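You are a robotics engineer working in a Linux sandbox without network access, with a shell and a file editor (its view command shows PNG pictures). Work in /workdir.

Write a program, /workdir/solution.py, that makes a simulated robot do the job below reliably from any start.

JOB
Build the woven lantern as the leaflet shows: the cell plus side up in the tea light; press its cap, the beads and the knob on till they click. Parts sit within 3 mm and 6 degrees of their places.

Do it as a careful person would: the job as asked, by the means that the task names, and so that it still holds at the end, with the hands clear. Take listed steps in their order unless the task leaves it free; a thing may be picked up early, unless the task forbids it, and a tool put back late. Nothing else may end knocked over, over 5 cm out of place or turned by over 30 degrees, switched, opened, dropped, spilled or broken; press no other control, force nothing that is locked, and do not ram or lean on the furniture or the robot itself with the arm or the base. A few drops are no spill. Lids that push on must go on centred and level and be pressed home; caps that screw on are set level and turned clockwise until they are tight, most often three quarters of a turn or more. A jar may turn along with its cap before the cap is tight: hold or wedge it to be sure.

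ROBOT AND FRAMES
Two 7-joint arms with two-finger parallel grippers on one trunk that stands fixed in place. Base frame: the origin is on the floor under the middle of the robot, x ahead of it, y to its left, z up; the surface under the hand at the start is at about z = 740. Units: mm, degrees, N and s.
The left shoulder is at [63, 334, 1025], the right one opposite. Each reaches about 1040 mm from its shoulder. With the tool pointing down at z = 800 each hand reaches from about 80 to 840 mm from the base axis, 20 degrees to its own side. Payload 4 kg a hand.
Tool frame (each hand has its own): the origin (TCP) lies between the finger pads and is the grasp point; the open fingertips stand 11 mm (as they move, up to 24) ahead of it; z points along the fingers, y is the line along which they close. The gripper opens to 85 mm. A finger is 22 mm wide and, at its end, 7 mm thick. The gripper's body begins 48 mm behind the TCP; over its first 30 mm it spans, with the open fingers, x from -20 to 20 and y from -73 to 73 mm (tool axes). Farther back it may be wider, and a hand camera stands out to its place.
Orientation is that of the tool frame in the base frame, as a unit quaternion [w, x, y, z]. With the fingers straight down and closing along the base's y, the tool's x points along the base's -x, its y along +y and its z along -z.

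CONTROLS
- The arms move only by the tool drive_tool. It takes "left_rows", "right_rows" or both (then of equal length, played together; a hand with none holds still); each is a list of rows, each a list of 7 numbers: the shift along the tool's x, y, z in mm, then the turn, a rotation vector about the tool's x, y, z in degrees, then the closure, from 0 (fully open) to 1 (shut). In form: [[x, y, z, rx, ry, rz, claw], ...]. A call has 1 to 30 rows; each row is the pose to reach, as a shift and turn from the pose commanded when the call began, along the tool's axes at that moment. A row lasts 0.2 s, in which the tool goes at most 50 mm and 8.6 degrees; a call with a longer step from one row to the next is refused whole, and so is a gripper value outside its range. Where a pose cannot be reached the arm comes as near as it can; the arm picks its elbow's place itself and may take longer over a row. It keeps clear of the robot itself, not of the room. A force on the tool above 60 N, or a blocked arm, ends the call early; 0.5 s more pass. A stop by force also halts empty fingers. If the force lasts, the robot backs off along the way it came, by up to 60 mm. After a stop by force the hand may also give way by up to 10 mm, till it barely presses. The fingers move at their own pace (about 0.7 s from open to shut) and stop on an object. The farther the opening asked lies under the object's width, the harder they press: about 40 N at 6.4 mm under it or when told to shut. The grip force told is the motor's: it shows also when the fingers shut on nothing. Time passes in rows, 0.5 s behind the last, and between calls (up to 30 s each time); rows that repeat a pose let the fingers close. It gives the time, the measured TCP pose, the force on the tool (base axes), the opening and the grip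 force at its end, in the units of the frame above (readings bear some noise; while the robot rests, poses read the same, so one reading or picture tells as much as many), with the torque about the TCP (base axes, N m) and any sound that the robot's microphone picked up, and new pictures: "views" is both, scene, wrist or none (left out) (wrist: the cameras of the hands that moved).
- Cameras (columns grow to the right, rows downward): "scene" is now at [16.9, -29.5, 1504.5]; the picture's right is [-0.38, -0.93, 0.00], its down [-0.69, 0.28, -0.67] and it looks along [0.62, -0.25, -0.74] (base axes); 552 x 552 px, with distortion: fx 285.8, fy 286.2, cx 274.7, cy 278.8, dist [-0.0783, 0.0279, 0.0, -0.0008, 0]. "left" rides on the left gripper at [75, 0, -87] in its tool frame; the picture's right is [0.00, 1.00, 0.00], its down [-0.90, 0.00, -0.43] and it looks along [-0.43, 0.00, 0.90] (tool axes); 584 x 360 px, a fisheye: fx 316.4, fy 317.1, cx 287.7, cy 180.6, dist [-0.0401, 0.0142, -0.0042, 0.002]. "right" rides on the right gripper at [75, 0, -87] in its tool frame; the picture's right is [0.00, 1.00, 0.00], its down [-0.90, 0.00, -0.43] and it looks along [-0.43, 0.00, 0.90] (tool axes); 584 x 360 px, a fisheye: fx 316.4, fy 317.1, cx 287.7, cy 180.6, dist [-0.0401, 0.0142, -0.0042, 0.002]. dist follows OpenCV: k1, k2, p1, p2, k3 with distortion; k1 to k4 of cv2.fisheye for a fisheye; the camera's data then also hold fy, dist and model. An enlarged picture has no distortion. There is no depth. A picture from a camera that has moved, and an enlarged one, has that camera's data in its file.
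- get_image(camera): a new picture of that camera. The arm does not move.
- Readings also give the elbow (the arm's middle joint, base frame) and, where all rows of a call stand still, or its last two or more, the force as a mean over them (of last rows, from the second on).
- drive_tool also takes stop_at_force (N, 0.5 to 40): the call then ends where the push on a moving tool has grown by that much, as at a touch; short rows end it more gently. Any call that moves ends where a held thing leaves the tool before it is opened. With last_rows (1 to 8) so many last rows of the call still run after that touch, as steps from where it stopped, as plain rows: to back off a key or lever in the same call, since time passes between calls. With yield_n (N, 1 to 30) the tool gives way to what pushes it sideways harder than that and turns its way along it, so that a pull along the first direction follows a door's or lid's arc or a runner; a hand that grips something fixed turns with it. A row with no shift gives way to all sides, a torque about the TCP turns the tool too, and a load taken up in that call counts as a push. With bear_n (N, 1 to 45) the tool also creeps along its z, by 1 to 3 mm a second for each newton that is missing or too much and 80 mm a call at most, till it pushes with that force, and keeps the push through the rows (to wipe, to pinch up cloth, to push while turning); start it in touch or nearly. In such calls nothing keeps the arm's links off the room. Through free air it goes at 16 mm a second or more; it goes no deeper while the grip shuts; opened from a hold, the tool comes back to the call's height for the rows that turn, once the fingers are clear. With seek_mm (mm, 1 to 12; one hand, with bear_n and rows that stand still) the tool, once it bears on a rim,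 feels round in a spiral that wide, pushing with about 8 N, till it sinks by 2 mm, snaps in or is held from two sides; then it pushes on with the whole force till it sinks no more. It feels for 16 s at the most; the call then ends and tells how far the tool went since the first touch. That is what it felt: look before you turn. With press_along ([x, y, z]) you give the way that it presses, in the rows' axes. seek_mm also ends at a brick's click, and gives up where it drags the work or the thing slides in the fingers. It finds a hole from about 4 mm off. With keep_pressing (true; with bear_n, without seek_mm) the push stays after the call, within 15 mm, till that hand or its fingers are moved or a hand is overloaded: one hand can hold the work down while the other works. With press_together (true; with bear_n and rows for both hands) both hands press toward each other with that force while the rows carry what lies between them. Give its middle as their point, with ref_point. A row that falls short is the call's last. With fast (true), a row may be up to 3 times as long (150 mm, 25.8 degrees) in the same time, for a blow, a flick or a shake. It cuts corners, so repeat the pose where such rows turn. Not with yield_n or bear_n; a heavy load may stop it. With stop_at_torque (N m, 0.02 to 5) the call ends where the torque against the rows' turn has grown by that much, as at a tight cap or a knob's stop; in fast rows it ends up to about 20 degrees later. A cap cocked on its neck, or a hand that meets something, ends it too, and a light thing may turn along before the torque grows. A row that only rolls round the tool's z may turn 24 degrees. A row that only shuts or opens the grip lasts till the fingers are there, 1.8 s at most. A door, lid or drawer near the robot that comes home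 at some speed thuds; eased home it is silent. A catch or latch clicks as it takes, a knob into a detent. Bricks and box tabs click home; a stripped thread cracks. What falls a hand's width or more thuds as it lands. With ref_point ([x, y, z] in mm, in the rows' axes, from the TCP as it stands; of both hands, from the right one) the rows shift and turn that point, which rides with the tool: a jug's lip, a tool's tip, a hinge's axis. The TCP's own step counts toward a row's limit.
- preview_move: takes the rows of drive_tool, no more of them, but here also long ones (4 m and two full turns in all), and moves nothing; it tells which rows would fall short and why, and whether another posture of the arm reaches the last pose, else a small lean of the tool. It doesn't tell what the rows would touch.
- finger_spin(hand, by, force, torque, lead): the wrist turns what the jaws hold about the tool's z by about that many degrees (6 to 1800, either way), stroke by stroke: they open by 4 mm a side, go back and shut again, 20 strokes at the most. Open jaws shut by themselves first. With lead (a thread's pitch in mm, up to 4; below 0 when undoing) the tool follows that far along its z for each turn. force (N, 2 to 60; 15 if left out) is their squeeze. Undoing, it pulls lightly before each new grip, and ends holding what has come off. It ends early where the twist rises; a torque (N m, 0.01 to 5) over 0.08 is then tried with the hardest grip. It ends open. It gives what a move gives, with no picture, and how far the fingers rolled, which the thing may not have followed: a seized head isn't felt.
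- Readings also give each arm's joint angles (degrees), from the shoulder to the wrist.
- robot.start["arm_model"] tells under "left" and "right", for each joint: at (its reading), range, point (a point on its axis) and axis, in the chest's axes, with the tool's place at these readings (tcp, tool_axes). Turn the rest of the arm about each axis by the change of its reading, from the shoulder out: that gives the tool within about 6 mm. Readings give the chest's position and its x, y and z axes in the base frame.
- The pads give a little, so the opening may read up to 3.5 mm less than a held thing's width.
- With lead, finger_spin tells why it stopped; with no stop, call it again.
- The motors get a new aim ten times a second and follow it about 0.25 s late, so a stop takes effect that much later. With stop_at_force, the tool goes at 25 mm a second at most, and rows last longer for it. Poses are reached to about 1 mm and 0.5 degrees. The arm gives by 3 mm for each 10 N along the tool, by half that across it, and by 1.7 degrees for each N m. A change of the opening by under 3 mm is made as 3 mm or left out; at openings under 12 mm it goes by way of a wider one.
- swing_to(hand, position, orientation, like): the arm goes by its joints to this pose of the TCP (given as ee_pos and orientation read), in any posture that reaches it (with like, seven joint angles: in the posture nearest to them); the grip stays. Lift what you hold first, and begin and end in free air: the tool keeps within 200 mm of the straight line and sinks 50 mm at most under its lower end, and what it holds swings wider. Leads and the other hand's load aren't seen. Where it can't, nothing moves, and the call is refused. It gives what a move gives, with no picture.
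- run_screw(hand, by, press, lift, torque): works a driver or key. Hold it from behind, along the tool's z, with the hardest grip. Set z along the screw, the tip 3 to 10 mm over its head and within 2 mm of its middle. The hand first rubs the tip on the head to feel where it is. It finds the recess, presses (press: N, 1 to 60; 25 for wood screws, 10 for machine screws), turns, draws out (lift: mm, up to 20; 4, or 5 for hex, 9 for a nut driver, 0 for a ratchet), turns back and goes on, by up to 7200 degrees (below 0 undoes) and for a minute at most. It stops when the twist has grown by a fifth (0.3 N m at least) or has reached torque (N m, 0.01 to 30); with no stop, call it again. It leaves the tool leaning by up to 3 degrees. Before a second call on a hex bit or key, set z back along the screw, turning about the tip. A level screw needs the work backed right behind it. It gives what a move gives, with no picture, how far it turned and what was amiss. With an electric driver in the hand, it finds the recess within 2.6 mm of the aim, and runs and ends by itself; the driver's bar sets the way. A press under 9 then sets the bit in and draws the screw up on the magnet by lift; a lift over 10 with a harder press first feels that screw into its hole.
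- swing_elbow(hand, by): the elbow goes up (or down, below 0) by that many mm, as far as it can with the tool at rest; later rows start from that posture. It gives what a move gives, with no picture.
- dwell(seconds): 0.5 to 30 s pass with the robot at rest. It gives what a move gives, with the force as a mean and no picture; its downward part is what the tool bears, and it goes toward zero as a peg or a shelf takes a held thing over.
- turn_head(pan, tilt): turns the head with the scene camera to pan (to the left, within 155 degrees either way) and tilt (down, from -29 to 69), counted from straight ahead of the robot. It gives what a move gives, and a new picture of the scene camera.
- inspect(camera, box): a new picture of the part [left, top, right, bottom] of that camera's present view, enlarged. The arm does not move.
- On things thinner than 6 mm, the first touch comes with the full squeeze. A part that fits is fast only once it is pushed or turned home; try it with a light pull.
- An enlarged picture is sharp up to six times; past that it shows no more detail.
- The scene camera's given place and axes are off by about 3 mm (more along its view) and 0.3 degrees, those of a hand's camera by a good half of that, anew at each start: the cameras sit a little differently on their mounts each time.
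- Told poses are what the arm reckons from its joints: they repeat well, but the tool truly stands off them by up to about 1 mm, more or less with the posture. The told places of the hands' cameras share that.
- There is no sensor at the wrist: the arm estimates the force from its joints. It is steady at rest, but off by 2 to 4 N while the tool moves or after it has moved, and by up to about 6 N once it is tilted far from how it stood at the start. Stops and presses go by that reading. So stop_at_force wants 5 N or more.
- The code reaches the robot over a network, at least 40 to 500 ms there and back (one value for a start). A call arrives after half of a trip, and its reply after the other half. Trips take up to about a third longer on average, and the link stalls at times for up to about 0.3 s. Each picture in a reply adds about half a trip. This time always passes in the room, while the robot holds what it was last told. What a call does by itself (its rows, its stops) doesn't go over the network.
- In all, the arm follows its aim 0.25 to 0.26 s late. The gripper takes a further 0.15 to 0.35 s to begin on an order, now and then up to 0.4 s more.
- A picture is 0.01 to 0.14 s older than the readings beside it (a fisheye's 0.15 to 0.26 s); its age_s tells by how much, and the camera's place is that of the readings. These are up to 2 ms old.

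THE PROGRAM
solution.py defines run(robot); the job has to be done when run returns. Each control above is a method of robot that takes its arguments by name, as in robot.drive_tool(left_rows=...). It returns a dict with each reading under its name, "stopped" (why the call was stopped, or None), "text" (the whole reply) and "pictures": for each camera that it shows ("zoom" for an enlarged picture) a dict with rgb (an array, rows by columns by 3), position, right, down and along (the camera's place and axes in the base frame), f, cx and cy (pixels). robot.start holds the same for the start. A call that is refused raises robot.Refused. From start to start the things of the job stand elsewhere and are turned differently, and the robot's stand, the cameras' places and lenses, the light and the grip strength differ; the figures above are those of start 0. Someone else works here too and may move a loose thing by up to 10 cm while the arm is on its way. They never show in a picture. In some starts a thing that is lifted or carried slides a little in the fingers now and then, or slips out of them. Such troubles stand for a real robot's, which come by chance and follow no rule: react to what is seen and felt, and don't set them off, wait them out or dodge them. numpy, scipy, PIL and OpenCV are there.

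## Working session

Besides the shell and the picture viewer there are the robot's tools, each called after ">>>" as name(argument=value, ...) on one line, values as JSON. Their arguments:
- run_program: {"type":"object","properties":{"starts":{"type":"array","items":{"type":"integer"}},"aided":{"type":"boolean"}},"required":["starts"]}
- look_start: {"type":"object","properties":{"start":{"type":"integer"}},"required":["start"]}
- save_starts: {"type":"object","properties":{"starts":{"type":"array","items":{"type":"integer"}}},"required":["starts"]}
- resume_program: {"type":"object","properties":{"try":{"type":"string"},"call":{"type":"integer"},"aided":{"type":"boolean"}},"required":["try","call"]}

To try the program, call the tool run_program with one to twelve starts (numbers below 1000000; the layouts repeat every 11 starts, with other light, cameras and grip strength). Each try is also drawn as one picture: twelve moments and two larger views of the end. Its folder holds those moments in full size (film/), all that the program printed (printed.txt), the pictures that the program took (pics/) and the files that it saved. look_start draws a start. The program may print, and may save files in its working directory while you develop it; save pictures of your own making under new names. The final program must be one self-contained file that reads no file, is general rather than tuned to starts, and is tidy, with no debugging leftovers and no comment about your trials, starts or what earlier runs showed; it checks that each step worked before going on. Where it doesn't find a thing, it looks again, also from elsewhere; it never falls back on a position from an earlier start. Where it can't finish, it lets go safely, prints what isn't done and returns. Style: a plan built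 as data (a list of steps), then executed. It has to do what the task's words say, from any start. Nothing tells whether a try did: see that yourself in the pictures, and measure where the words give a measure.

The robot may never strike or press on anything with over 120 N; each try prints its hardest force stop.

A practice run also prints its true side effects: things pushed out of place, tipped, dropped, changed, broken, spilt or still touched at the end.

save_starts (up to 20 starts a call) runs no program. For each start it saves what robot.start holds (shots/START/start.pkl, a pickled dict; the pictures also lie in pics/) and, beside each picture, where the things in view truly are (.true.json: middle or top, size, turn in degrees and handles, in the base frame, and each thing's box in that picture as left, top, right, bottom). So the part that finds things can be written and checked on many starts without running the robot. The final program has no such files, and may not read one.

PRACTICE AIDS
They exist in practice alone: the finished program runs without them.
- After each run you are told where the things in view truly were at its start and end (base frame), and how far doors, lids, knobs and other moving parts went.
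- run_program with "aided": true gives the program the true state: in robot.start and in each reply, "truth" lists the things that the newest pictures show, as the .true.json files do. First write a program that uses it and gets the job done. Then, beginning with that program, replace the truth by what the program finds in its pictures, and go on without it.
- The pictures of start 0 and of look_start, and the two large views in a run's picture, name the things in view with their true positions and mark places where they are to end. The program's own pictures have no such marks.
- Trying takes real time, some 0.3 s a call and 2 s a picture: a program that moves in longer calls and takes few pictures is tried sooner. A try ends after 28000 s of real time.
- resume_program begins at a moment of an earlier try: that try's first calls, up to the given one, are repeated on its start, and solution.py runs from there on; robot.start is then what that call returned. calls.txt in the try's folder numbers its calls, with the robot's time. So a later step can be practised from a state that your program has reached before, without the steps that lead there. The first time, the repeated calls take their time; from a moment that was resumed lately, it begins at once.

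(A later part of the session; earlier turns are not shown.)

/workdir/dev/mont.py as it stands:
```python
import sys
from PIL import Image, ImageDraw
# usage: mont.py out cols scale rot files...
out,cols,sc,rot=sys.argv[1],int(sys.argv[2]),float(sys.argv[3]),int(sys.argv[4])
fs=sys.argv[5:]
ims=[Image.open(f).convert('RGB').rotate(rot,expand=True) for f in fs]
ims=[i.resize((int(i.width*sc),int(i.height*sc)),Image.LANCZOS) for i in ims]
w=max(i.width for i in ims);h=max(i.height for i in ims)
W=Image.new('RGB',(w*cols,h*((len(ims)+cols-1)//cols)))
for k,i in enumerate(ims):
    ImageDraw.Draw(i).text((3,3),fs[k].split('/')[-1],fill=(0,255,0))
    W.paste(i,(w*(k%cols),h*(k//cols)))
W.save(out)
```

```bash
cd /workdir/runs/047_start200/pics && python3 ../../../dev/mont.py /tmp/m.png 4 0.6 0 279_zoom.png 281_zoom.png 314_zoom.png 317_zoom.png 320_zoom.png 324_zoom.png 327_zoom.png 330_zoom.png 334_zoom.png 345_zoom.png 347_zoom.png 376_zoom.png; cd ../../047_start201; ls pics | grep png | tr '\n' ' '
```

```text
000_left.png 000_right.png 000_scene.png 006_right.png 008_right.png 011_right.png 013_right.png 015_right.png 018_right.png 020_right.png 022_right.png 025_right.png 034_zoom.png 038_zoom.png 042_zoom.png 046_zoom.png 050_zoom.png 061_zoom.png 062_zoom.png 068_zoom.png 069_zoom.png 074_zoom.png 083_zoom.png 084_zoom.png 096_zoom.png 097_zoom.png 102_zoom.png 113_right.png 115_right.png 117_right.png 119_right.png 122_right.png 124_right.png 126_right.png 128_right.png 130_right.png 135_zoom.png 138_zoom.png 142_zoom.png 146_zoom.png 149_zoom.png 152_zoom.png 156_zoom.png 159_zoom.png 162_zoom.png 166_zoom.png 169_zoom.png 172_zoom.png 176_zoom.png 179_zoom.png 182_zoom.png 186_zoom.png 189_zoom.png 192_zoom.png 196_zoom.png 199_zoom.png 202_zoom.png 206_zoom.png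 210_right.png 212_right.png 214_right.png 216_right.png 218_right.png 220_right.png 222_right.png 225_right.png 227_right.png 230_zoom.png 239_zoom.png 240_zoom.png 244_zoom.png 245_zoom.png 257_zoom.png 258_zoom.png 261_zoom.png 268_zoom.png 269_zoom.png 277_zoom.png 278_zoom.png 281_zoom.png 283_zoom.png 290_zoom.png 291_zoom.png 299_zoom.png 300_zoom.png 303_zoom.png 305_zoom.png 313_zoom.png 314_zoom.png 320_zoom.png 321_zoom.png 327_zoom.png 328_zoom.png 331_zoom.png 333_zoom.png 341_zoom.png 342_zoom.png 349_zoom.png 350_zoom.png 353_zoom.png 355_zoom.png 364_zoom.png 365_zoom.png 371_zoom.png 372_zoom.png 375_zoom.png 377_zoom.png 385_zoom.png 386_zoom.png 390_zoom.png 391_zoom.png 396_zoom.png 397_zoom.png 400_zoom.png 402_zoom.png 410_zoom.png 411_zoom.png 415_zoom.png 416_zoom.png 421_zoom.png 422_zoom.png 425_zoom.png 427_zoom.png 435_zoom.png 436_zoom.png 439_zoom.png 440_zoom.png 443_zoom.png 444_zoom.png 447_zoom.png 448_zoom.png 453_zoom.png 454_zoom.png 460_zoom.png 461_zoom.png 466_right.png 468_right.png 470_right.png 472_right.png 474_right.png 476_right.png 478_right.png 480_right.png 482_right.png 486_zoom.png 489_zoom.png 492_zoom.png 495_zoom.png 498_zoom.png 501_zoom.png 506_right.png 508_right.png 510_right.png 512_right.png 514_right.png 516_right.png 518_right.png 520_right.png 522_right.png 526_right.png 528_right.png 530_right.png 532_right.png 534_right.png 536_right.png 539_right.png 541_right.png 543_right.png 546_zoom.png 549_zoom.png 552_zoom.png 557_right.png 559_right.png 561_right.png 563_right.png 565_right.png 567_right.png 569_right.png 571_right.png 573_right.png 576_zoom.png 579_zoom.png 582_zoom.png 
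```

View /tmp/m.png

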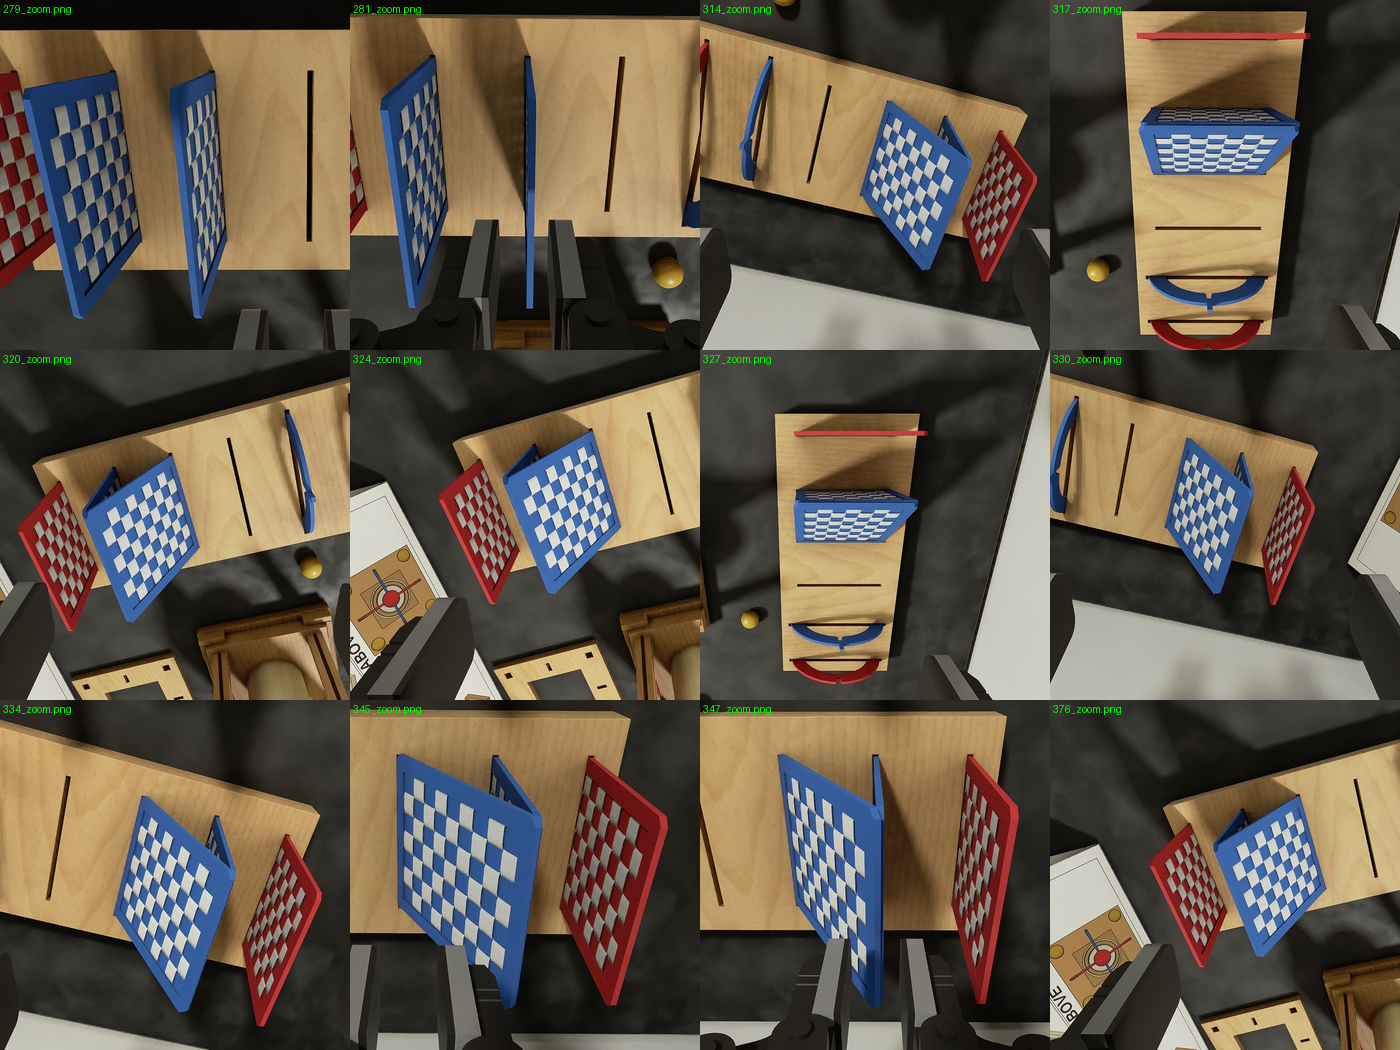

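```bash
cd /workdir/runs/047_start201/pics && python3 ../../../dev/mont.py /tmp/m.png 4 0.6 0 421_zoom.png 422_zoom.png 425_zoom.png 427_zoom.png 435_zoom.png 436_zoom.png 447_zoom.png 448_zoom.png 453_zoom.png 454_zoom.png 460_zoom.png 461_zoom.png
```

```text
(no output)
```

View /tmp/m.png

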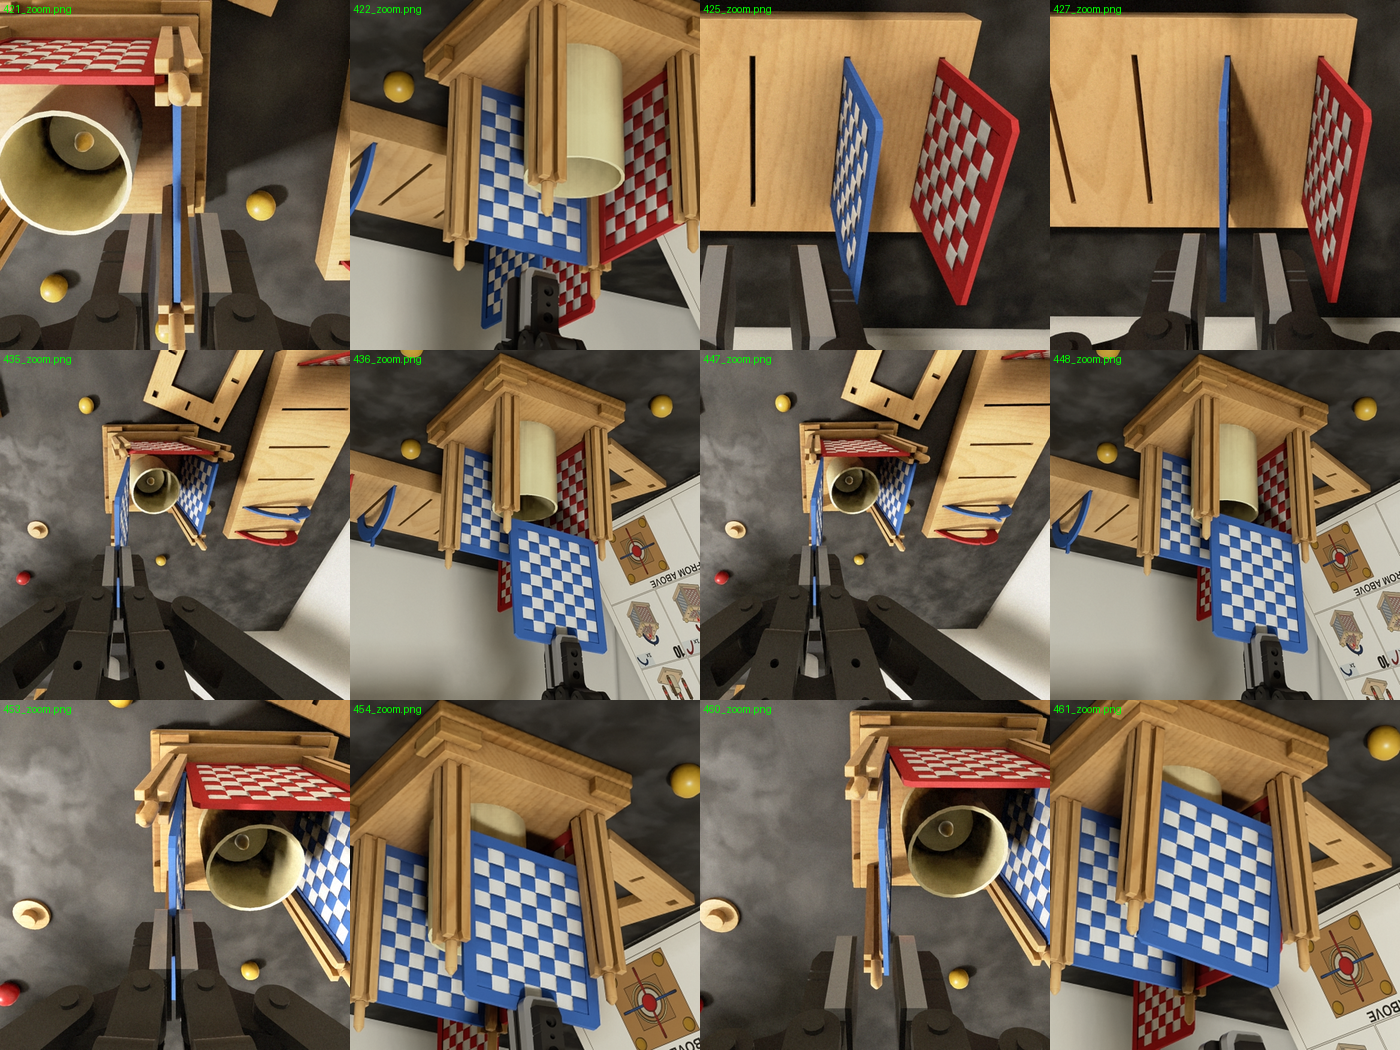

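```bash
cd /workdir; grep -H -i "slipped\|not seen in the fingers\|missed" runs/0{29,30,31,32,33,34,35,36,37,38,44,47}_*/printed.txt | sed 's/runs\///; s/\/printed.txt//' | sort | uniq -c | cut -c1-130
```

```text
      2 029_start0:cell: the cell has slipped out of the fingers
      5 029_start0:cell: the fingers have missed the cell
      1 029_start1:cap: the cap has slipped out of the fingers
      1 029_start1:near right post: the post has slipped out of the fingers
      2 029_start1:shade: the shade has slipped out of the fingers
      1 029_start1:tea light: the tea light has slipped out of the fingers
      1 029_start2:tea light: the tea light has slipped out of the fingers
      1 029_start3:cap: the cap has slipped out of the fingers
      1 029_start4:cell: the cell has slipped out of the fingers
      1 029_start4:tea light: the tea light has slipped out of the fingers
      2 029_start5:shade: the shade has slipped out of the fingers
      1 029_start5:tea light: the tea light has slipped out of the fingers
      1 030_start0:far left post: the post has slipped out of the fingers
      1 030_start0:near right post: the post has slipped out of the fingers
      1 030_start0:tea light: the tea light has slipped out of the fingers
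      1 030_start2:cap: the cap has slipped out of the fingers
      1 030_start2:cell: the cell has slipped out of the fingers
      1 030_start2:far right post: the post has slipped out of the fingers
      1 030_start2:tea light: the tea light has slipped out of the fingers
      1 030_start4:cap: the cap has slipped out of the fingers
      1 030_start4:cell: the cell has slipped out of the fingers
      1 030_start4:tea light: the tea light has slipped out of the fingers
      1 030_start5:near right post: the post has slipped out of the fingers
      1 030_start5:shade: the shade has slipped out of the fingers
      1 030_start5:tea light: the tea light has slipped out of the fingers
      1 030_start6:cell: the cell has slipped out of the fingers
      1 030_start6:far left post: the post has slipped out of the fingers
      1 030_start6:tea light: the tea light has slipped out of the fingers
      1 030_start7:cell: the cell has slipped out of the fingers
      1 030_start7:tea light: the tea light has slipped out of the fingers
      1 031_start10:bead on the near right post: the bead has slipped out of the fingers
      1 031_start10:frame: the frame has slipped out of the fingers
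      1 031_start11:bead on the far left post: the bead has slipped out of the fingers
      1 031_start11:cell: the cell has slipped out of the fingers
      1 031_start11:far right post: the post has slipped out of the fingers
      1 031_start11:frame: the frame has slipped out of the fingers
      1 031_start12:bead on the near right post: the bead has slipped out of the fingers
      1 031_start12:frame: the frame has slipped out of the fingers
      1 031_start13:cell: the cell has slipped out of the fingers
      1 031_start13:frame: the frame has slipped out of the fingers
      1 031_start8:cell: the cell has slipped out of the fingers
      7 031_start8:cell: the fingers have missed the cell
      1 031_start9:bead on the far right post: the bead has slipped out of the fingers
      1 031_start9:near right post: the post has slipped out of the fingers
      1 032_start14:bead on the far left post: the bead has slipped out of the fingers
      1 032_start14:bead on the far right post: the bead has slipped out of the fingers
      1 032_start14:bead on the near right post: the bead has slipped out of the fingers
      1 032_start14:cell: the cell has slipped out of the fingers
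      1 032_start15:bead on the near left post: the bead has slipped out of the fingers
      1 032_start15:knob: the knob has slipped out of the fingers
      1 032_start16:bead on the far left post: the bead has slipped out of the fingers
      1 032_start16:bead on the near right post: the bead has slipped out of the fingers
      3 032_start16:red arch: the arch has slipped out of the fingers
      1 032_start17:knob: the knob has slipped out of the fingers
      1 033_start29:knob: the fingers have missed the knob
      1 033_start31:near right post: the post has slipped out of the fingers
      1 035_start50:frame: the frame has slipped out of the fingers
      1 036_start0:left panel: the panel has slipped out of the fingers
      1 036_start1:far panel: the panel has slipped out of the fingers
      1 036_start1:left panel: the panel has slipped out of the fingers
      1 036_start2:right panel: the panel has slipped out of the fingers
      1 036_start3:left panel: the panel has slipped out of the fingers
      1 036_start5:right panel: the panel has slipped out of the fingers
      1 036_start7:far left post: the post has slipped out of the fingers
      1 036_start7:far panel: the panel has slipped out of the fingers
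      1 036_start7:far right post: the post has slipped out of the fingers
      1 037_start51:bead on the far left post: the bead has slipped out of the fingers
      1 037_start52:knob: the fingers have missed the knob
      1 038_start58:near right post: the post has slipped out of the fingers
      1 044_start106:tea light: the tea light has slipped out of the fingers
      8 047_start200:right panel: the fingers have missed the panel
      1 047_start200:right panel: the panel has slipped out of the fingers
      1 047_start201:cap: the fingers have missed the cap
      3 047_start201:left panel: the panel is not seen in the fingers
      2 047_start202:bead on the far right post: the bead has slipped out of the fingers
      1 047_start202:bead on the far right post: the bead is not seen in the fingers
      1 047_start203:right panel: the panel has slipped out of the fingers
```

```bash
cd /workdir && cat src/30_vision.py; cat dev/x_drop.py; cat dev/off.py
```

```text
# ---------------------------------------------------------------- pictures and fitting

class View:
    """A picture with its camera. mount corrects the camera's told pose; fingers are shapes that block its view."""

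    def __init__(self, picture, mount=np.eye(4), fingers=()):
        self.fingers = list(fingers)
        self.rgb = np.ascontiguousarray(picture["rgb"], np.uint8)
        self.told = pose(picture["position"])
        axes = np.column_stack([picture["right"], picture["down"], picture["along"]])
        self.told[:3, :3] = Rotation.from_matrix(axes).as_matrix()
        self.camera = self.told @ mount
        self.focal = np.array([picture["f"], picture.get("fy") or picture["f"]])
        self.centre = np.array([picture["cx"], picture["cy"]])
        self.model, self.dist = picture.get("model"), picture.get("dist")
        self._slopes = {}

    @property
    def eye(self):
        return self.camera[:3, 3]

    def project(self, points):
        local = (np.asarray(points, float) - self.eye) @ self.camera[:3, :3]
        flat = local[..., :2] / np.maximum(local[..., 2:], 1e-3)
        if self.model:
            r, k = np.maximum(norm(flat)[..., None], 1e-9), self.dist
            if self.model == "fisheye":
                t = np.arctan(r)
                flat = flat * t * (1 + k[0] * t ** 2 + k[1] * t ** 4 + k[2] * t ** 6 + k[3] * t ** 8) / r
            else:
                flat = flat * (1 + k[0] * r ** 2 + k[1] * r ** 4)
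        return flat * self.focal + self.centre

    def contains(self, pixels, border=3):
        size = np.array(self.rgb.shape[1::-1])
        return ((pixels >= border) & (pixels <= size - 1 - border)).all(axis=-1)

    def slopes(self, pixels, blur, method=cv2.INTER_LINEAR):
        """The gradients of the three colours along columns and rows, scaled so that a step gives its height."""
        if blur not in self._slopes:
            tones = cv2.GaussianBlur(self.rgb.astype(np.float32), (0, 0), blur)
            gain = np.sqrt(2 * np.pi * (blur ** 2 + 1)) / 8 * 140 / (40 + tones.mean(axis=2, keepdims=True))
            self._slopes[blur] = [np.rint(16 * gain * cv2.Sobel(tones, cv2.CV_32F, *way)).astype(np.int16)
                                  for way in ((1, 0), (0, 1))]
        return [sample(slope, pixels, method) / 16 for slope in self._slopes[blur]]

    def normals(self, points, tangents):
        along = unit(self.project(points + 0.1 * tangents) - self.project(points))
        return np.column_stack([-along[:, 1], along[:, 0]])

    def edge_score(self, pixels, normals, blur):
        """How much the picture looks like an edge with these normals at these pixels, from 0 to 1."""
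        gx, gy = self.slopes(pixels, blur)
        nx, ny = normals[:, :1].astype(np.float32), normals[:, 1:].astype(np.float32)
        step = (norm(gx * nx + gy * ny) - 1.5 * norm(gy * nx - gx * ny)).clip(0)
        return step / (step + 30)

    def match(self, points, tangents, reach):
        """For each model edge point, the nearest clear edge along its normal: pixels, normals, weights."""
        pixels, normals = self.project(points), self.normals(points, tangents)
        along = np.column_stack([normals[:, 1], -normals[:, 0]])
        offsets = np.arange(-reach - 1, reach + 1.1, 0.5)
        profile = 0
        for aside in (-2, 0, 2):
            where = (pixels + aside * along)[:, None] + offsets[:, None] * normals[:, None]
            gx, gy = self.slopes(where, 1.0, cv2.INTER_CUBIC)
            profile = profile + (gx * normals[:, None, :1] + gy * normals[:, None, 1:]) / 3
        step = norm(profile)
        before, here, after = step[:, :-4], step[:, 2:-2], step[:, 4:]
        peak = (here >= step[:, 1:-3]) & (here > step[:, 3:-1]) & (here > 10)
        merit = peak * here / (here + 40) * np.exp(-0.5 * (offsets[2:-2] / (0.7 * reach)) ** 2)
        index = np.arange(len(points)), merit.argmax(axis=1)
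        a, b, c = before[index], here[index], after[index]
        found = offsets[2:-2][index[1]] + np.clip(0.5 * (c - a) / np.maximum(2 * b - a - c, 1e-6), -0.5, 0.5)
        return pixels + found[:, None] * normals, normals, (merit[index] > 0) * b / (b + 40)


def sample(image, pixels, method=cv2.INTER_LINEAR):
    pixels = np.clip(pixels, -1e4, 1e4).astype(np.float32)
    return cv2.remap(image, pixels[..., 0], pixels[..., 1], method).astype(np.float32, copy=False)


def visible_edges(shape, T, view, others=()):
    """The edge points and directions of a shape at T, in its own frame, that nothing hides in this view."""
    eye = apply(inv(T), view.eye)
    points, tangents = shape.edges(eye)
    world = apply(T, points)
    shown = view.contains(view.project(world)) & ~shape.hides(points, eye, -0.15)
    shown &= norm(np.cross(tangents, unit(eye - points))) > 0.12
    shown &= ~Assembly([*others, *view.fingers]).hides(world, view.eye, 0.3)
    return points[shown], tangents[shown]


def moved(T, change):
    return T @ pose(change[:3], change[3:])


def search_pose(shape, posed, spread, views, others):
    """The change of the guessed pose, within about twice the spread, that puts most edges on edges."""
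    clouds, guess = [], posed(np.zeros(6))
    for view in views:
        points, tangents = visible_edges(shape, guess, view, others)
        thin = slice(None, None, len(points) // 160 + 1)
        points, tangents = points[thin], tangents[thin]
        if len(points):
            pixels = view.project(apply(guess, points))
            rates = np.array([view.project(apply(posed(0.1 * axis), points)) - pixels
                              for axis in np.eye(6)]) / 0.1
            clouds.append((view, pixels, view.normals(apply(guess, points), tangents @ guess[:3, :3].T), rates))
    if not clouds:
        return np.zeros(6)
    gain = np.sqrt(np.mean(np.concatenate([norm(c[3]) ** 2 for c in clouds], axis=1), axis=1)) + 1e-6
    changes = RANDOM.uniform(-2, 2, (4000, 6)) * spread
    changes[:800] *= 0.4
    for blur, keep, copies in ((3.0, 60, 25), (2.0, 30, 30), (1.5, 15, 30), (1.0, 1, 0)):
        score = sum(view.edge_score(pixels + np.tensordot(changes, rates, 1), normals, blur).sum(axis=1)
                    for view, pixels, normals, rates in clouds)
        score *= 1 - 0.01 * ((changes / np.maximum(spread, 1e-6)) ** 2).sum(axis=1)
        best = changes[np.argsort(-score)[:keep]]
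        scatter = RANDOM.normal(size=(keep * copies, 6)) * np.minimum(0.5 * spread, 0.8 * blur / gain)
        changes = np.vstack([best, np.repeat(best, copies, axis=0) + scatter])
    return changes[0]


def misfit(view, points, match):
    """Weighted, softly limited distances in pixels of projected points from their matched edges."""
    pixels, normals, weights = match
    gap = ((view.project(points) - pixels) * normals).sum(axis=1)
    return weights * np.sign(gap) * np.sqrt(np.log1p(gap ** 2))


def agreement(view, points, tangents):
    """Which model edge points have an edge of the picture close by."""
    if not len(points):
        return np.zeros(0, bool)
    pixels, _, weights = view.match(points, tangents, 4)
    slack = np.maximum(1.2, 0.25 * view.focal[0] / norm(points - view.eye))
    return (weights > 0.25) & (norm(pixels - view.project(points)) < slack)


def fit(shape, guess, spread, views, others=(), pivot=None):
    """The pose of a shape near a guess, and the share of its edges that the pictures bear out.

    spread tells how unsure the guess is along and about the axes of the pivot (if none, the shape's own);
    others are the shapes that may hide it."""
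    pivot = guess if pivot is None else pivot
    from_pivot = inv(pivot) @ guess

    def posed(values):
        return moved(pivot, values) @ from_pivot

    spread = np.array(spread, float)
    free = spread > 0
    change = search_pose(shape, posed, spread, views, others)
    for reach in (6, 4, 3):
        T = posed(change)
        edges = [(view, *visible_edges(shape, T, view, others)) for view in views]
        edges = [edge for edge in edges if len(edge[1])]
        if sum(len(points) for _, points, _ in edges) < 12:
            return guess, 0.0
        matches = [view.match(apply(T, points), tangents @ T[:3, :3].T, reach) for view, points, tangents in edges]

        def residuals(values):
            change[free] = values
            U = posed(change)
            return np.concatenate([values / spread[free]] + [
                0.5 * misfit(view, apply(U, points), match) for (view, points, _), match in zip(edges, matches)])

        change[free] = least_squares(residuals, change[free], x_scale=spread[free], max_nfev=15).x
    T = posed(change)
    borne = [agreement(view, apply(T, points), tangents @ T[:3, :3].T) for view, points, tangents in edges]
    return T, float(np.concatenate(borne).mean())


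import json as _js
_NAMES = {'tea light': 'tea light body', 'cell': 'coin cell', 'cap': 'flame cap', 'shade': 'shade', 'post': 'post', 'panel': 'woven panel', 'frame': 'frame', 'bead': 'bead', 'arch': 'card arch', 'knob': 'knob'}
def _things(r):
    t = r['truth']; return t['things'] if isinstance(t, dict) else t
def run(robot):
    b, _ = resume(robot); hand = b.hand
    rnd = np.random.default_rng(int(abs(hand.pose[:3, 3]).sum() * 10))
    b.prepare()
    seen = {}
    pic0 = Hand.picture
    def picture(self):
        r = self.robot.get_image(camera=self.side)
        for x in _things(r): seen[x['name'], tuple(x['centre'])] = x
        return View(r['pictures'][self.side], self.mount)
    Hand.picture = picture
    for name in ('cell', 'bead on the far right post', 'knob', 'tea light', 'cap', 'red arch', 'far right post', 'right panel', 'near left post', 'shade', 'blue arch', 'far panel', 'frame'):
        step = STEPS[name]; note('STEP', name)
        try:
            ok = False
            for part in b.bench.candidates(step, hand.shoulder)[:2]:
                if ok := b.take(part, lambda _: 0): break
            if not ok: note('not taken'); continue
            b.go(b.aloft(hand.aim))
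            if step.kind in (BEAD, KNOB): b.go(shift(z=30) @ hand.aim)
            goal = b.aloft(at(hand.aim, (*apply(b.bench.base, step.place[:3])[:2], hand.aim[2, 3])))
            n = int(norm(goal[:3, 3] - hand.aim[:3, 3]) / 35) + 1; k = rnd.integers(-1, max(n - 2, 0))
            rows = [[*map(float, (inv(hand.aim) @ between(hand.aim, goal, max(0, min(i, n)) / n))[:3, 3]), 0, 0, 0, 1 - (hand.opening if i < k else min(85, step.kind.width + 6)) / 85] for i in range(-1, n + 3)]
            b.lost = b.load; P0 = b.lost.corners.mean(axis=0)
            hand.opening = step.kind.width + 6
            hand.read(hand.robot.drive_tool(right_rows=rows)); hand.aim = hand.pose
            b.lost.pose = between(b.lost.pose, b.load.pose, min(1, (k + 2.5) / n)); b.held = None
            seen.clear(); b.look_around()
            tag = 'drop_' + name.replace(' ', '_')
            checkpoint(b, tag); _js.dump(list(seen.values()), open(tag + '.json', 'w'))
            P = b.lost.corners.mean(axis=0)
            c = sorted((x for x in seen.values() if (step.colour + ' ' + _NAMES[step.kind.name]).strip() in x['name']), key=lambda x: norm(np.array(x['centre'][:2]) - P[:2]) + 300 * (x['tilt'] == 0 and step.kind in (POST, PANEL, BEAD)))
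            note('DROP', name, P.round(), [(x['centre'], x['yaw'], x['tilt'], x['foot_top_z']) for x in c[:1]])
        except Trouble as t: note('TROUBLE', t); b.held = None
import json,numpy as np,cv2
from PIL import Image
def load(path):
    path=path.replace('.png','')
    d=json.load(open(path+'.json'))
    for k in('position','right','down','along'): d[k]=np.array(d[k])
    d['rgb']=np.array(Image.open(path+'.png').convert('RGB'))
    return d
from lib0 import proj
def ray(pic,u,v):
    return pic['along']+pic['right']*(u-pic['cx'])/pic['f']+pic['down']*(v-pic['cy'])/pic['f']
def onplane(pic,u,v,ax,val):
    r=ray(pic,u,v);return pic['position']+r*(val-pic['position'][ax])/r[ax]
def tri(obs):
    A=np.zeros((3,3));b=np.zeros(3)
    for pic,u,v in obs:
        r=ray(pic,u,v);r/=np.linalg.norm(r);M=np.eye(3)-np.outer(r,r);A+=M;b+=M@pic['position']
    return np.linalg.solve(A,b)
def rect(pic,o,ex,ey,hx,hy,s,grid=10):
    """picture of the plane through o; ex right, ey up"""
    o,ex,ey=map(lambda a:np.array(a,float),(o,ex,ey))
    a,b=np.meshgrid(np.arange(-hx*s,hx*s+1)/s,-np.arange(-hy*s,hy*s+1)/s)
    uv=proj(pic,o+a.reshape(-1,1)*ex+b.reshape(-1,1)*ey).reshape(*a.shape,2).astype('f4')
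    im=cv2.remap(pic['rgb'],uv[...,0],uv[...,1],cv2.INTER_CUBIC)
    ov=im.copy()
    if grid:
        for g in np.arange(-(hx//grid)*grid,hx+.1,grid): cv2.line(ov,(int((g+hx)*s),0),(int((g+hx)*s),9999),(0,255,255),1)
        for g in np.arange(-(hy//grid)*grid,hy+.1,grid): cv2.line(ov,(0,int((hy-g)*s)),(9999,int((hy-g)*s)),(0,255,255),1)
        im=cv2.addWeighted(im,.7,ov,.3,0)
        for g in np.arange(-(hx//grid)*grid,hx+.1,grid): cv2.putText(im,'%g'%g,(int((g+hx)*s),12),0,.4,(0,255,0))
        for g in np.arange(-(hy//grid)*grid,hy+.1,grid): cv2.putText(im,'%g'%g,(0,int((hy-g)*s)),0,.4,(0,255,0))
    return im
def save(ims,cols,out='/tmp/m.png'):
    h=max(i.shape[0] for i in ims);w=max(i.shape[1] for i in ims)
    W=np.zeros((h*((len(ims)+cols-1)//cols),w*cols,3),'u1')
    for k,i in enumerate(ims): W[h*(k//cols):h*(k//cols)+i.shape[0],w*(k%cols):w*(k%cols)+i.shape[1]]=i
    Image.fromarray(W).save(out)
```

```bash
cd /workdir && cat dev/core.py; cat runs/047_start201/pics/435_zoom.json; cat dev/x_slip.py; cat src/20_shapes.py
```

```text
import glob,json,sys,time
from PIL import Image
for _f in sorted(glob.glob('/workdir/src/[0-9]*.py')): exec(compile(open(_f).read(),_f,'exec'))
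note=lambda *a:print(*a)
show=devread=lambda *a,**k:None
np.set_printoptions(precision=2,suppress=True,linewidth=170)
def loadpic(path):
    path=path.replace('.png','')
    d=json.load(open(path+'.json'))
    d['rgb']=np.array(Image.open(path+'.png').convert('RGB'))
    return d
def rundir(run): return glob.glob(f'/workdir/runs/{run:03d}_*')[0]
def V(run,n,mount=np.eye(4)):
    return View(loadpic(glob.glob(rundir(run)+f'/pics/{n:03d}_*.png')[0]),mount)
def overlay(view,items,others=(),sc=1):
    im=cv2.resize(view.rgb,None,fx=sc,fy=sc,interpolation=cv2.INTER_CUBIC)
    for shape,T in items:
        p,t=visible_edges(shape,T,view,others)
        if not len(p): continue
        ok=agreement(view,apply(T,p),t@T[:3,:3].T)
        for (u,v),k in zip(view.project(apply(T,p)),ok):
            cv2.circle(im,(int(((u+.5)*sc-.5)*16),int(((v+.5)*sc-.5)*16)),16,(0,255,0) if k else (255,0,255),-1,cv2.LINE_AA,4)
    return im
def save(ims,cols,out='/tmp/m.png',sc=1):
    if sc!=1: ims=[cv2.resize(i,None,fx=sc,fy=sc,interpolation=cv2.INTER_AREA if sc<1 else cv2.INTER_CUBIC) for i in ims]
    h=max(i.shape[0] for i in ims);w=max(i.shape[1] for i in ims)
    W=np.zeros((h*((len(ims)+cols-1)//cols),w*cols,3),'u1')
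    for k,i in enumerate(ims): W[h*(k//cols):h*(k//cols)+i.shape[0],w*(k%cols):w*(k%cols)+i.shape[1]]=i
    Image.fromarray(W).save(out)
def rect(view,o,ex,ey,hx,hy,s,grid=10,gamma=1):
    o,ex,ey=map(lambda a:np.array(a,float),(o,ex,ey))
    a,b=np.meshgrid(np.arange(-hx*s,hx*s+1)/s,-np.arange(-hy*s,hy*s+1)/s)
    im=sample(view.rgb,view.project(o+a[...,None]*ex+b[...,None]*ey),cv2.INTER_CUBIC)
    im=(255*(im/255.)**gamma).astype('u1')
    ov=im.copy()
    if grid:
        for g in np.arange(-(hx//grid)*grid,hx+.1,grid): cv2.line(ov,(int((g+hx)*s),0),(int((g+hx)*s),9999),(0,255,255),1)
        for g in np.arange(-(hy//grid)*grid,hy+.1,grid): cv2.line(ov,(0,int((hy-g)*s)),(9999,int((hy-g)*s)),(0,255,255),1)
        im=cv2.addWeighted(im,.7,ov,.3,0)
        for g in np.arange(-(hx//grid)*grid,hx+.1,grid): cv2.putText(im,'%g'%g,(int((g+hx)*s),12),0,.4,(0,255,0))
        for g in np.arange(-(hy//grid)*grid,hy+.1,grid): cv2.putText(im,'%g'%g,(0,int((hy-g)*s)),0,.4,(0,255,0))
    return im
def p6(T): return np.r_[T[:3,3],turn_of(T)].round(2)
M0=pose((-.70,.42,1.45),(-.11,-.045,0))
def fitdims(make,dims,T,views,dof=(0,1),others=(),reaches=(8,5,3,3)):
    x=np.r_[np.zeros(len(dof)),dims].astype(float);n=len(dof)
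    def TT(x):
        c=np.zeros(6);c[list(dof)]=x[:n];return moved(T,c)
    for reach in reaches:
        s=make(*x[n:]);U=TT(x);data=[]
        for v in views:
            eye=apply(inv(U),v.eye);p,t=s.edges(eye);w=apply(U,p)
            k=v.contains(v.project(w))&~s.hides(p,eye,-.15)
            for o,W in others: k&=~o.hides(apply(inv(W),w),apply(inv(W),v.eye),.3)
            data.append((v,eye,k,v.match(w[k],t[k]@U[:3,:3].T,reach)))
        def res(y):
            s=make(*y[n:]);return np.concatenate([misfit(v,apply(TT(y),s.edges(eye)[0][k]),m) for v,eye,k,m in data]+[(y-x)*.05])
        x=least_squares(res,x,diff_step=None,jac=lambda y:np.array([(res(y+.01*e)-res(y))/.01 for e in np.eye(len(y))]).T,max_nfev=10).x
    print(p6(TT(x)),x[n:]);return make(*x[n:]),TT(x)

import pickle,os
exec(open('/workdir/dev/hooks.py').read())
note=lambda *a:print(*a)
def ck(folder,k=None):
    if k is None: k=max(int(f.split('ck')[-1][:-4]) for f in glob.glob(folder+'/ck*.pkl'))
    return restore(None,folder,k)
def pics(folder,what='zoom'):
    b=ck(folder); out=[]
    for f in sorted(glob.glob(folder+f'/pics/*_{what}.png'),key=lambda f:int(os.path.basename(f).split('_')[0])):
        p=loadpic(f); left=p['position'][1]>0 and p['along'][2]>-.6
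        v=View(p,(b.watcher if left else b.hand).mount); v.left=left; v.name=os.path.basename(f); out.append(v)
    return out
def mosaic(sv,z=0):
    P=np.stack(np.meshgrid(sv.xs,sv.ys,[TABLE+z],indexing='ij'),-1)[:,:,0]; t=0;w=1e-12
    for v in sv.views:
        px=v.project(P); s=(sample(sv.unhidden,px)*unit(v.eye-P)[...,2]**40)[...,None]; t=t+s*sample(v.rgb,px); w=w+s
    return (t/w).astype('u1')[::-1,::-1]
def grey(a,m=1): return np.dstack([(255*np.clip(a/m,0,1)).astype('u1')[::-1,::-1]]*3)
{"position": [711.0, -371.5, 1066.0], "right": [-0.0074, -1.0, 0.0028], "down": [-0.8706, 0.0079, 0.492], "along": [-0.4921, 0.0012, -0.8706], "f": 340.1, "cx": 196.6, "cy": 293.1, "age_s": 0.24}import json as _js
_NAMES = {'tea light': 'tea light body', 'cell': 'coin cell', 'cap': 'flame cap', 'shade': 'shade', 'post': 'post', 'panel': 'woven panel', 'frame': 'frame', 'bead': 'bead', 'arch': 'card arch', 'knob': 'knob'}
DROPS = {'panel': .5}; ONLY = list(range(4, 12))
def _things(r):
    t = r.get('truth') or []; return t['things'] if isinstance(t, dict) else t
_seen = {}
def _picture(self):
    r = self.robot.get_image(camera=self.side)
    for x in _things(r): _seen[x['name'], tuple(x['centre'])] = x
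    return View(r['pictures'][self.side], self.mount)
Hand.picture = _picture
_put0, _drive0, _search0 = Builder.put, Hand.drive, Builder.search_for
_done = set()
def _put(self, step, seat):
    if 'rnd' not in _S: _S['rnd'] = np.random.default_rng(int(abs(self.hand.pose[:3, 3]).sum() * 10))
    if step.name not in _done and _S['rnd'].random() < DROPS.get(step.name, DROPS.get(step.kind.name, 0)): _S['drop'] = self.held.kind.width
    _done.add(step.name)
    return _put0(self, step, seat)
def _drive(self, poses, **o):
    if self.side == 'right' and 'drop' in _S:
        w = _S.pop('drop'); poses = poses[:24]; k = _S['rnd'].integers(0, max(len(poses) - 6, 1)); poses = poses[:k + 5]; poses += poses[-1:] * 3
        rows = [[*map(float, p6(inv(self.aim) @ T)), 1 - (self.opening if i < k else min(85, w + 6)) / 85] for i, T in enumerate(poses)]
        note('DROP row', k); self.read(self.robot.drive_tool(right_rows=rows)); self.aim = self.pose; self.stopped = 'the held thing left the tool'
        return
    _drive0(self, poses, **o)
def _search(self, lost, **k):
    _seen.clear(); t = _tm.process_time()
    found = _search0(self, lost, **k)
    c = [x for x in _seen.values() if (lost.colour + ' ' + _NAMES[lost.kind.name]).strip() in x['name'] and 'rack' not in x['name'] and not (lost.kind in (POST, PANEL) and x['tilt'] < 3)]
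    note('TRUE', [(x['centre'], x['tilt']) for x in c], 'FOUND', [(p.middle.round(), round(lean_of(p.pose))) for p in found], 'cpu %.0f' % (_tm.process_time() - t))
    _js.dump(c, open('true%d.json' % _S['calls'], 'w'))
    return found
Builder.put, Hand.drive, Builder.search_for = _put, _drive, _search
# ---------------------------------------------------------------- shapes

class Shape:
    """A thing as the cameras see it: its edges, and convex solids that hide what lies behind them."""

    def __init__(self):
        self.points, self.tangents = np.zeros((0, 3)), np.zeros((0, 3))
        self.corners = np.zeros((0, 3))
        self.hulls, self.solids, self.walls, self.balls = [], [], [], []

    def line(self, corners, step, closed=False):
        corners = np.array(corners, float)
        ends = np.roll(corners, -1, axis=0) if closed else corners[1:]
        for a, b in zip(corners, ends):
            count = max(1, int(round(norm(b - a) / step)))
            share = (np.arange(count)[:, None] + 0.75) / (count + 0.5)
            self.points = np.vstack([self.points, a + share * (b - a)])
            self.tangents = np.vstack([self.tangents, np.tile(unit(b - a), (count, 1))])
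        return self

    def rectangle(self, x, y, z, half_x, half_y, step):
        return self.line([(x + i * half_x, y + j * half_y, z) for i, j in CORNERS], step, closed=True)

    def circle(self, radius, z, count=48):
        rim = ring(count)
        self.points = np.vstack([self.points, radius * rim + (0, 0, z)])
        self.tangents = np.vstack([self.tangents, np.cross(UP, rim)])
        return self

    def solid(self, corners):
        self.corners = np.vstack([self.corners, corners])
        self.hulls.append(corners)
        self.solids.append(np.unique(ConvexHull(corners).equations.round(6), axis=0))
        return self

    def box(self, xs, ys, zs):
        return self.solid([(x, y, z) for x in xs for y in ys for z in zs])

    def outlines(self, radius, low, high, step):
        """The two lines where an upright cylinder turns away from the eye."""
        self.walls.append((radius, np.arange(low + step, high - step / 2, step)))
        return self

    def drum(self, radius, low, high):
        return self.solid(np.vstack([radius * ring(24) + (0, 0, z) for z in (low, high)]))

    def tube(self, inner, outer, low, high):
        for a, b in zip(ring(12), np.roll(ring(12), 1, axis=0)):
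            self.solid([r * c + (0, 0, z) for r in (inner, outer) for c in (a, b) for z in (low, high)])
        return self

    def ball(self, profile):
        """A convex turned piece with this profile of (radius, z); only its outline counts as an edge."""
        self.balls.append(np.vstack([radius * ring(36) + (0, 0, z) for radius, z in profile]))
        return self.solid(np.vstack([radius * ring(12) + (0, 0, z) for radius, z in profile]))

    def edges(self, eye):
        """Points and directions of the edges and outlines, for an eye in the shape's own frame."""
        points, tangents = [self.points], [self.tangents]
        for radius, heights in self.walls:
            if norm(eye[:2]) > 1.2 * radius:
                for side in (-1, 1):
                    angle = np.arctan2(eye[1], eye[0]) + side * np.arccos(radius / norm(eye[:2]))
                    points.append([(radius * np.cos(angle), radius * np.sin(angle), z) for z in heights])
                    tangents.append(np.tile(UP, (len(heights), 1)))
        for cloud in self.balls:
            sight = unit(cloud.mean(axis=0) - eye)
            across = unit(np.cross(sight, (0.01, 0.02, 1)))
            rays = (cloud - eye) @ np.column_stack([across, np.cross(sight, across), sight])
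            rim = cloud[cv2.convexHull((1000 * rays[:, :2] / rays[:, 2:]).astype(np.float32), returnPoints=False)[:, 0]]
            lengths = np.cumsum(norm(np.cross(rim - np.roll(rim, 1, axis=0), sight)))
            rim = np.column_stack([np.interp(np.arange(60) / 60, lengths / lengths[-1], v, period=1) for v in rim.T])
            points.append(rim)
            tangents.append(unit(np.roll(rim, 1, axis=0) - np.roll(rim, -1, axis=0)))
        return np.vstack(points), np.vstack(tangents)

    def hides(self, points, eye, margin):
        """Which points (in the shape's frame) its solids, grown by the margin, hide from the eye."""
        hidden = np.zeros(len(points), bool)
        for planes in self.solids:
            height = points @ planes[:, :3].T + planes[:, 3] - margin
            rate = (eye - points) @ planes[:, :3].T
            rate[np.abs(rate) < 1e-9] = 1e-9
            cut = -height / rate
            enter = np.where(rate < 0, cut, 0).max(axis=1).clip(0)
            leave = np.where(rate > 0, cut, 1).min(axis=1).clip(None, 1)
            hidden |= (enter < leave) & (leave < 1)
        return hidden

    @cached_property
    def middle(self):
        """About where its weight is centred; every shape here is balanced about its z axis."""
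        cloud = RANDOM.uniform(self.corners.min(axis=0), self.corners.max(axis=0), (20000, 3))
        return cloud[self.distance(cloud) < 0].mean(axis=0) * UP

    def distance(self, points):
        """About how far these points (in the shape's frame) lie outside it."""
        return np.min([(points @ planes[:, :3].T + planes[:, 3]).max(axis=1) for planes in self.solids], axis=0)


class Assembly:
    """Several things, given as (shape, pose), that are seen as one shape."""

    def __init__(self, things):
        self.things = things

    def edges(self, eye):
        found = [(T, *shape.edges(apply(inv(T), eye))) for shape, T in self.things]
        return (np.vstack([apply(T, points) for T, points, _ in found]),
                np.vstack([tangents @ T[:3, :3].T for T, _, tangents in found]))

    def hides(self, points, eye, margin):
        return np.any([shape.hides(apply(inv(T), points), apply(inv(T), eye), margin)
                       for shape, T in self.things], axis=0)


def clearance(points, things, most=15.0):
    """How far each point lies outside these things, given as (shape, pose); at most so far."""
    room = np.full(len(points), most)
    for shape, T in things:
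        local = apply(inv(T), points)
        near = ((local > shape.corners.min(axis=0) - most) & (local < shape.corners.max(axis=0) + most)).all(axis=1)
        if near.any():
            room[near] = np.minimum(room[near], shape.distance(local[near]))
    return room


def ring(count):
    angle = np.arange(count) * 2 * np.pi / count
    return np.column_stack([np.cos(angle), np.sin(angle), np.zeros(count)])


UP = np.array([0.0, 0.0, 1.0])
CORNERS = ((1, 1), (-1, 1), (-1, -1), (1, -1))
```

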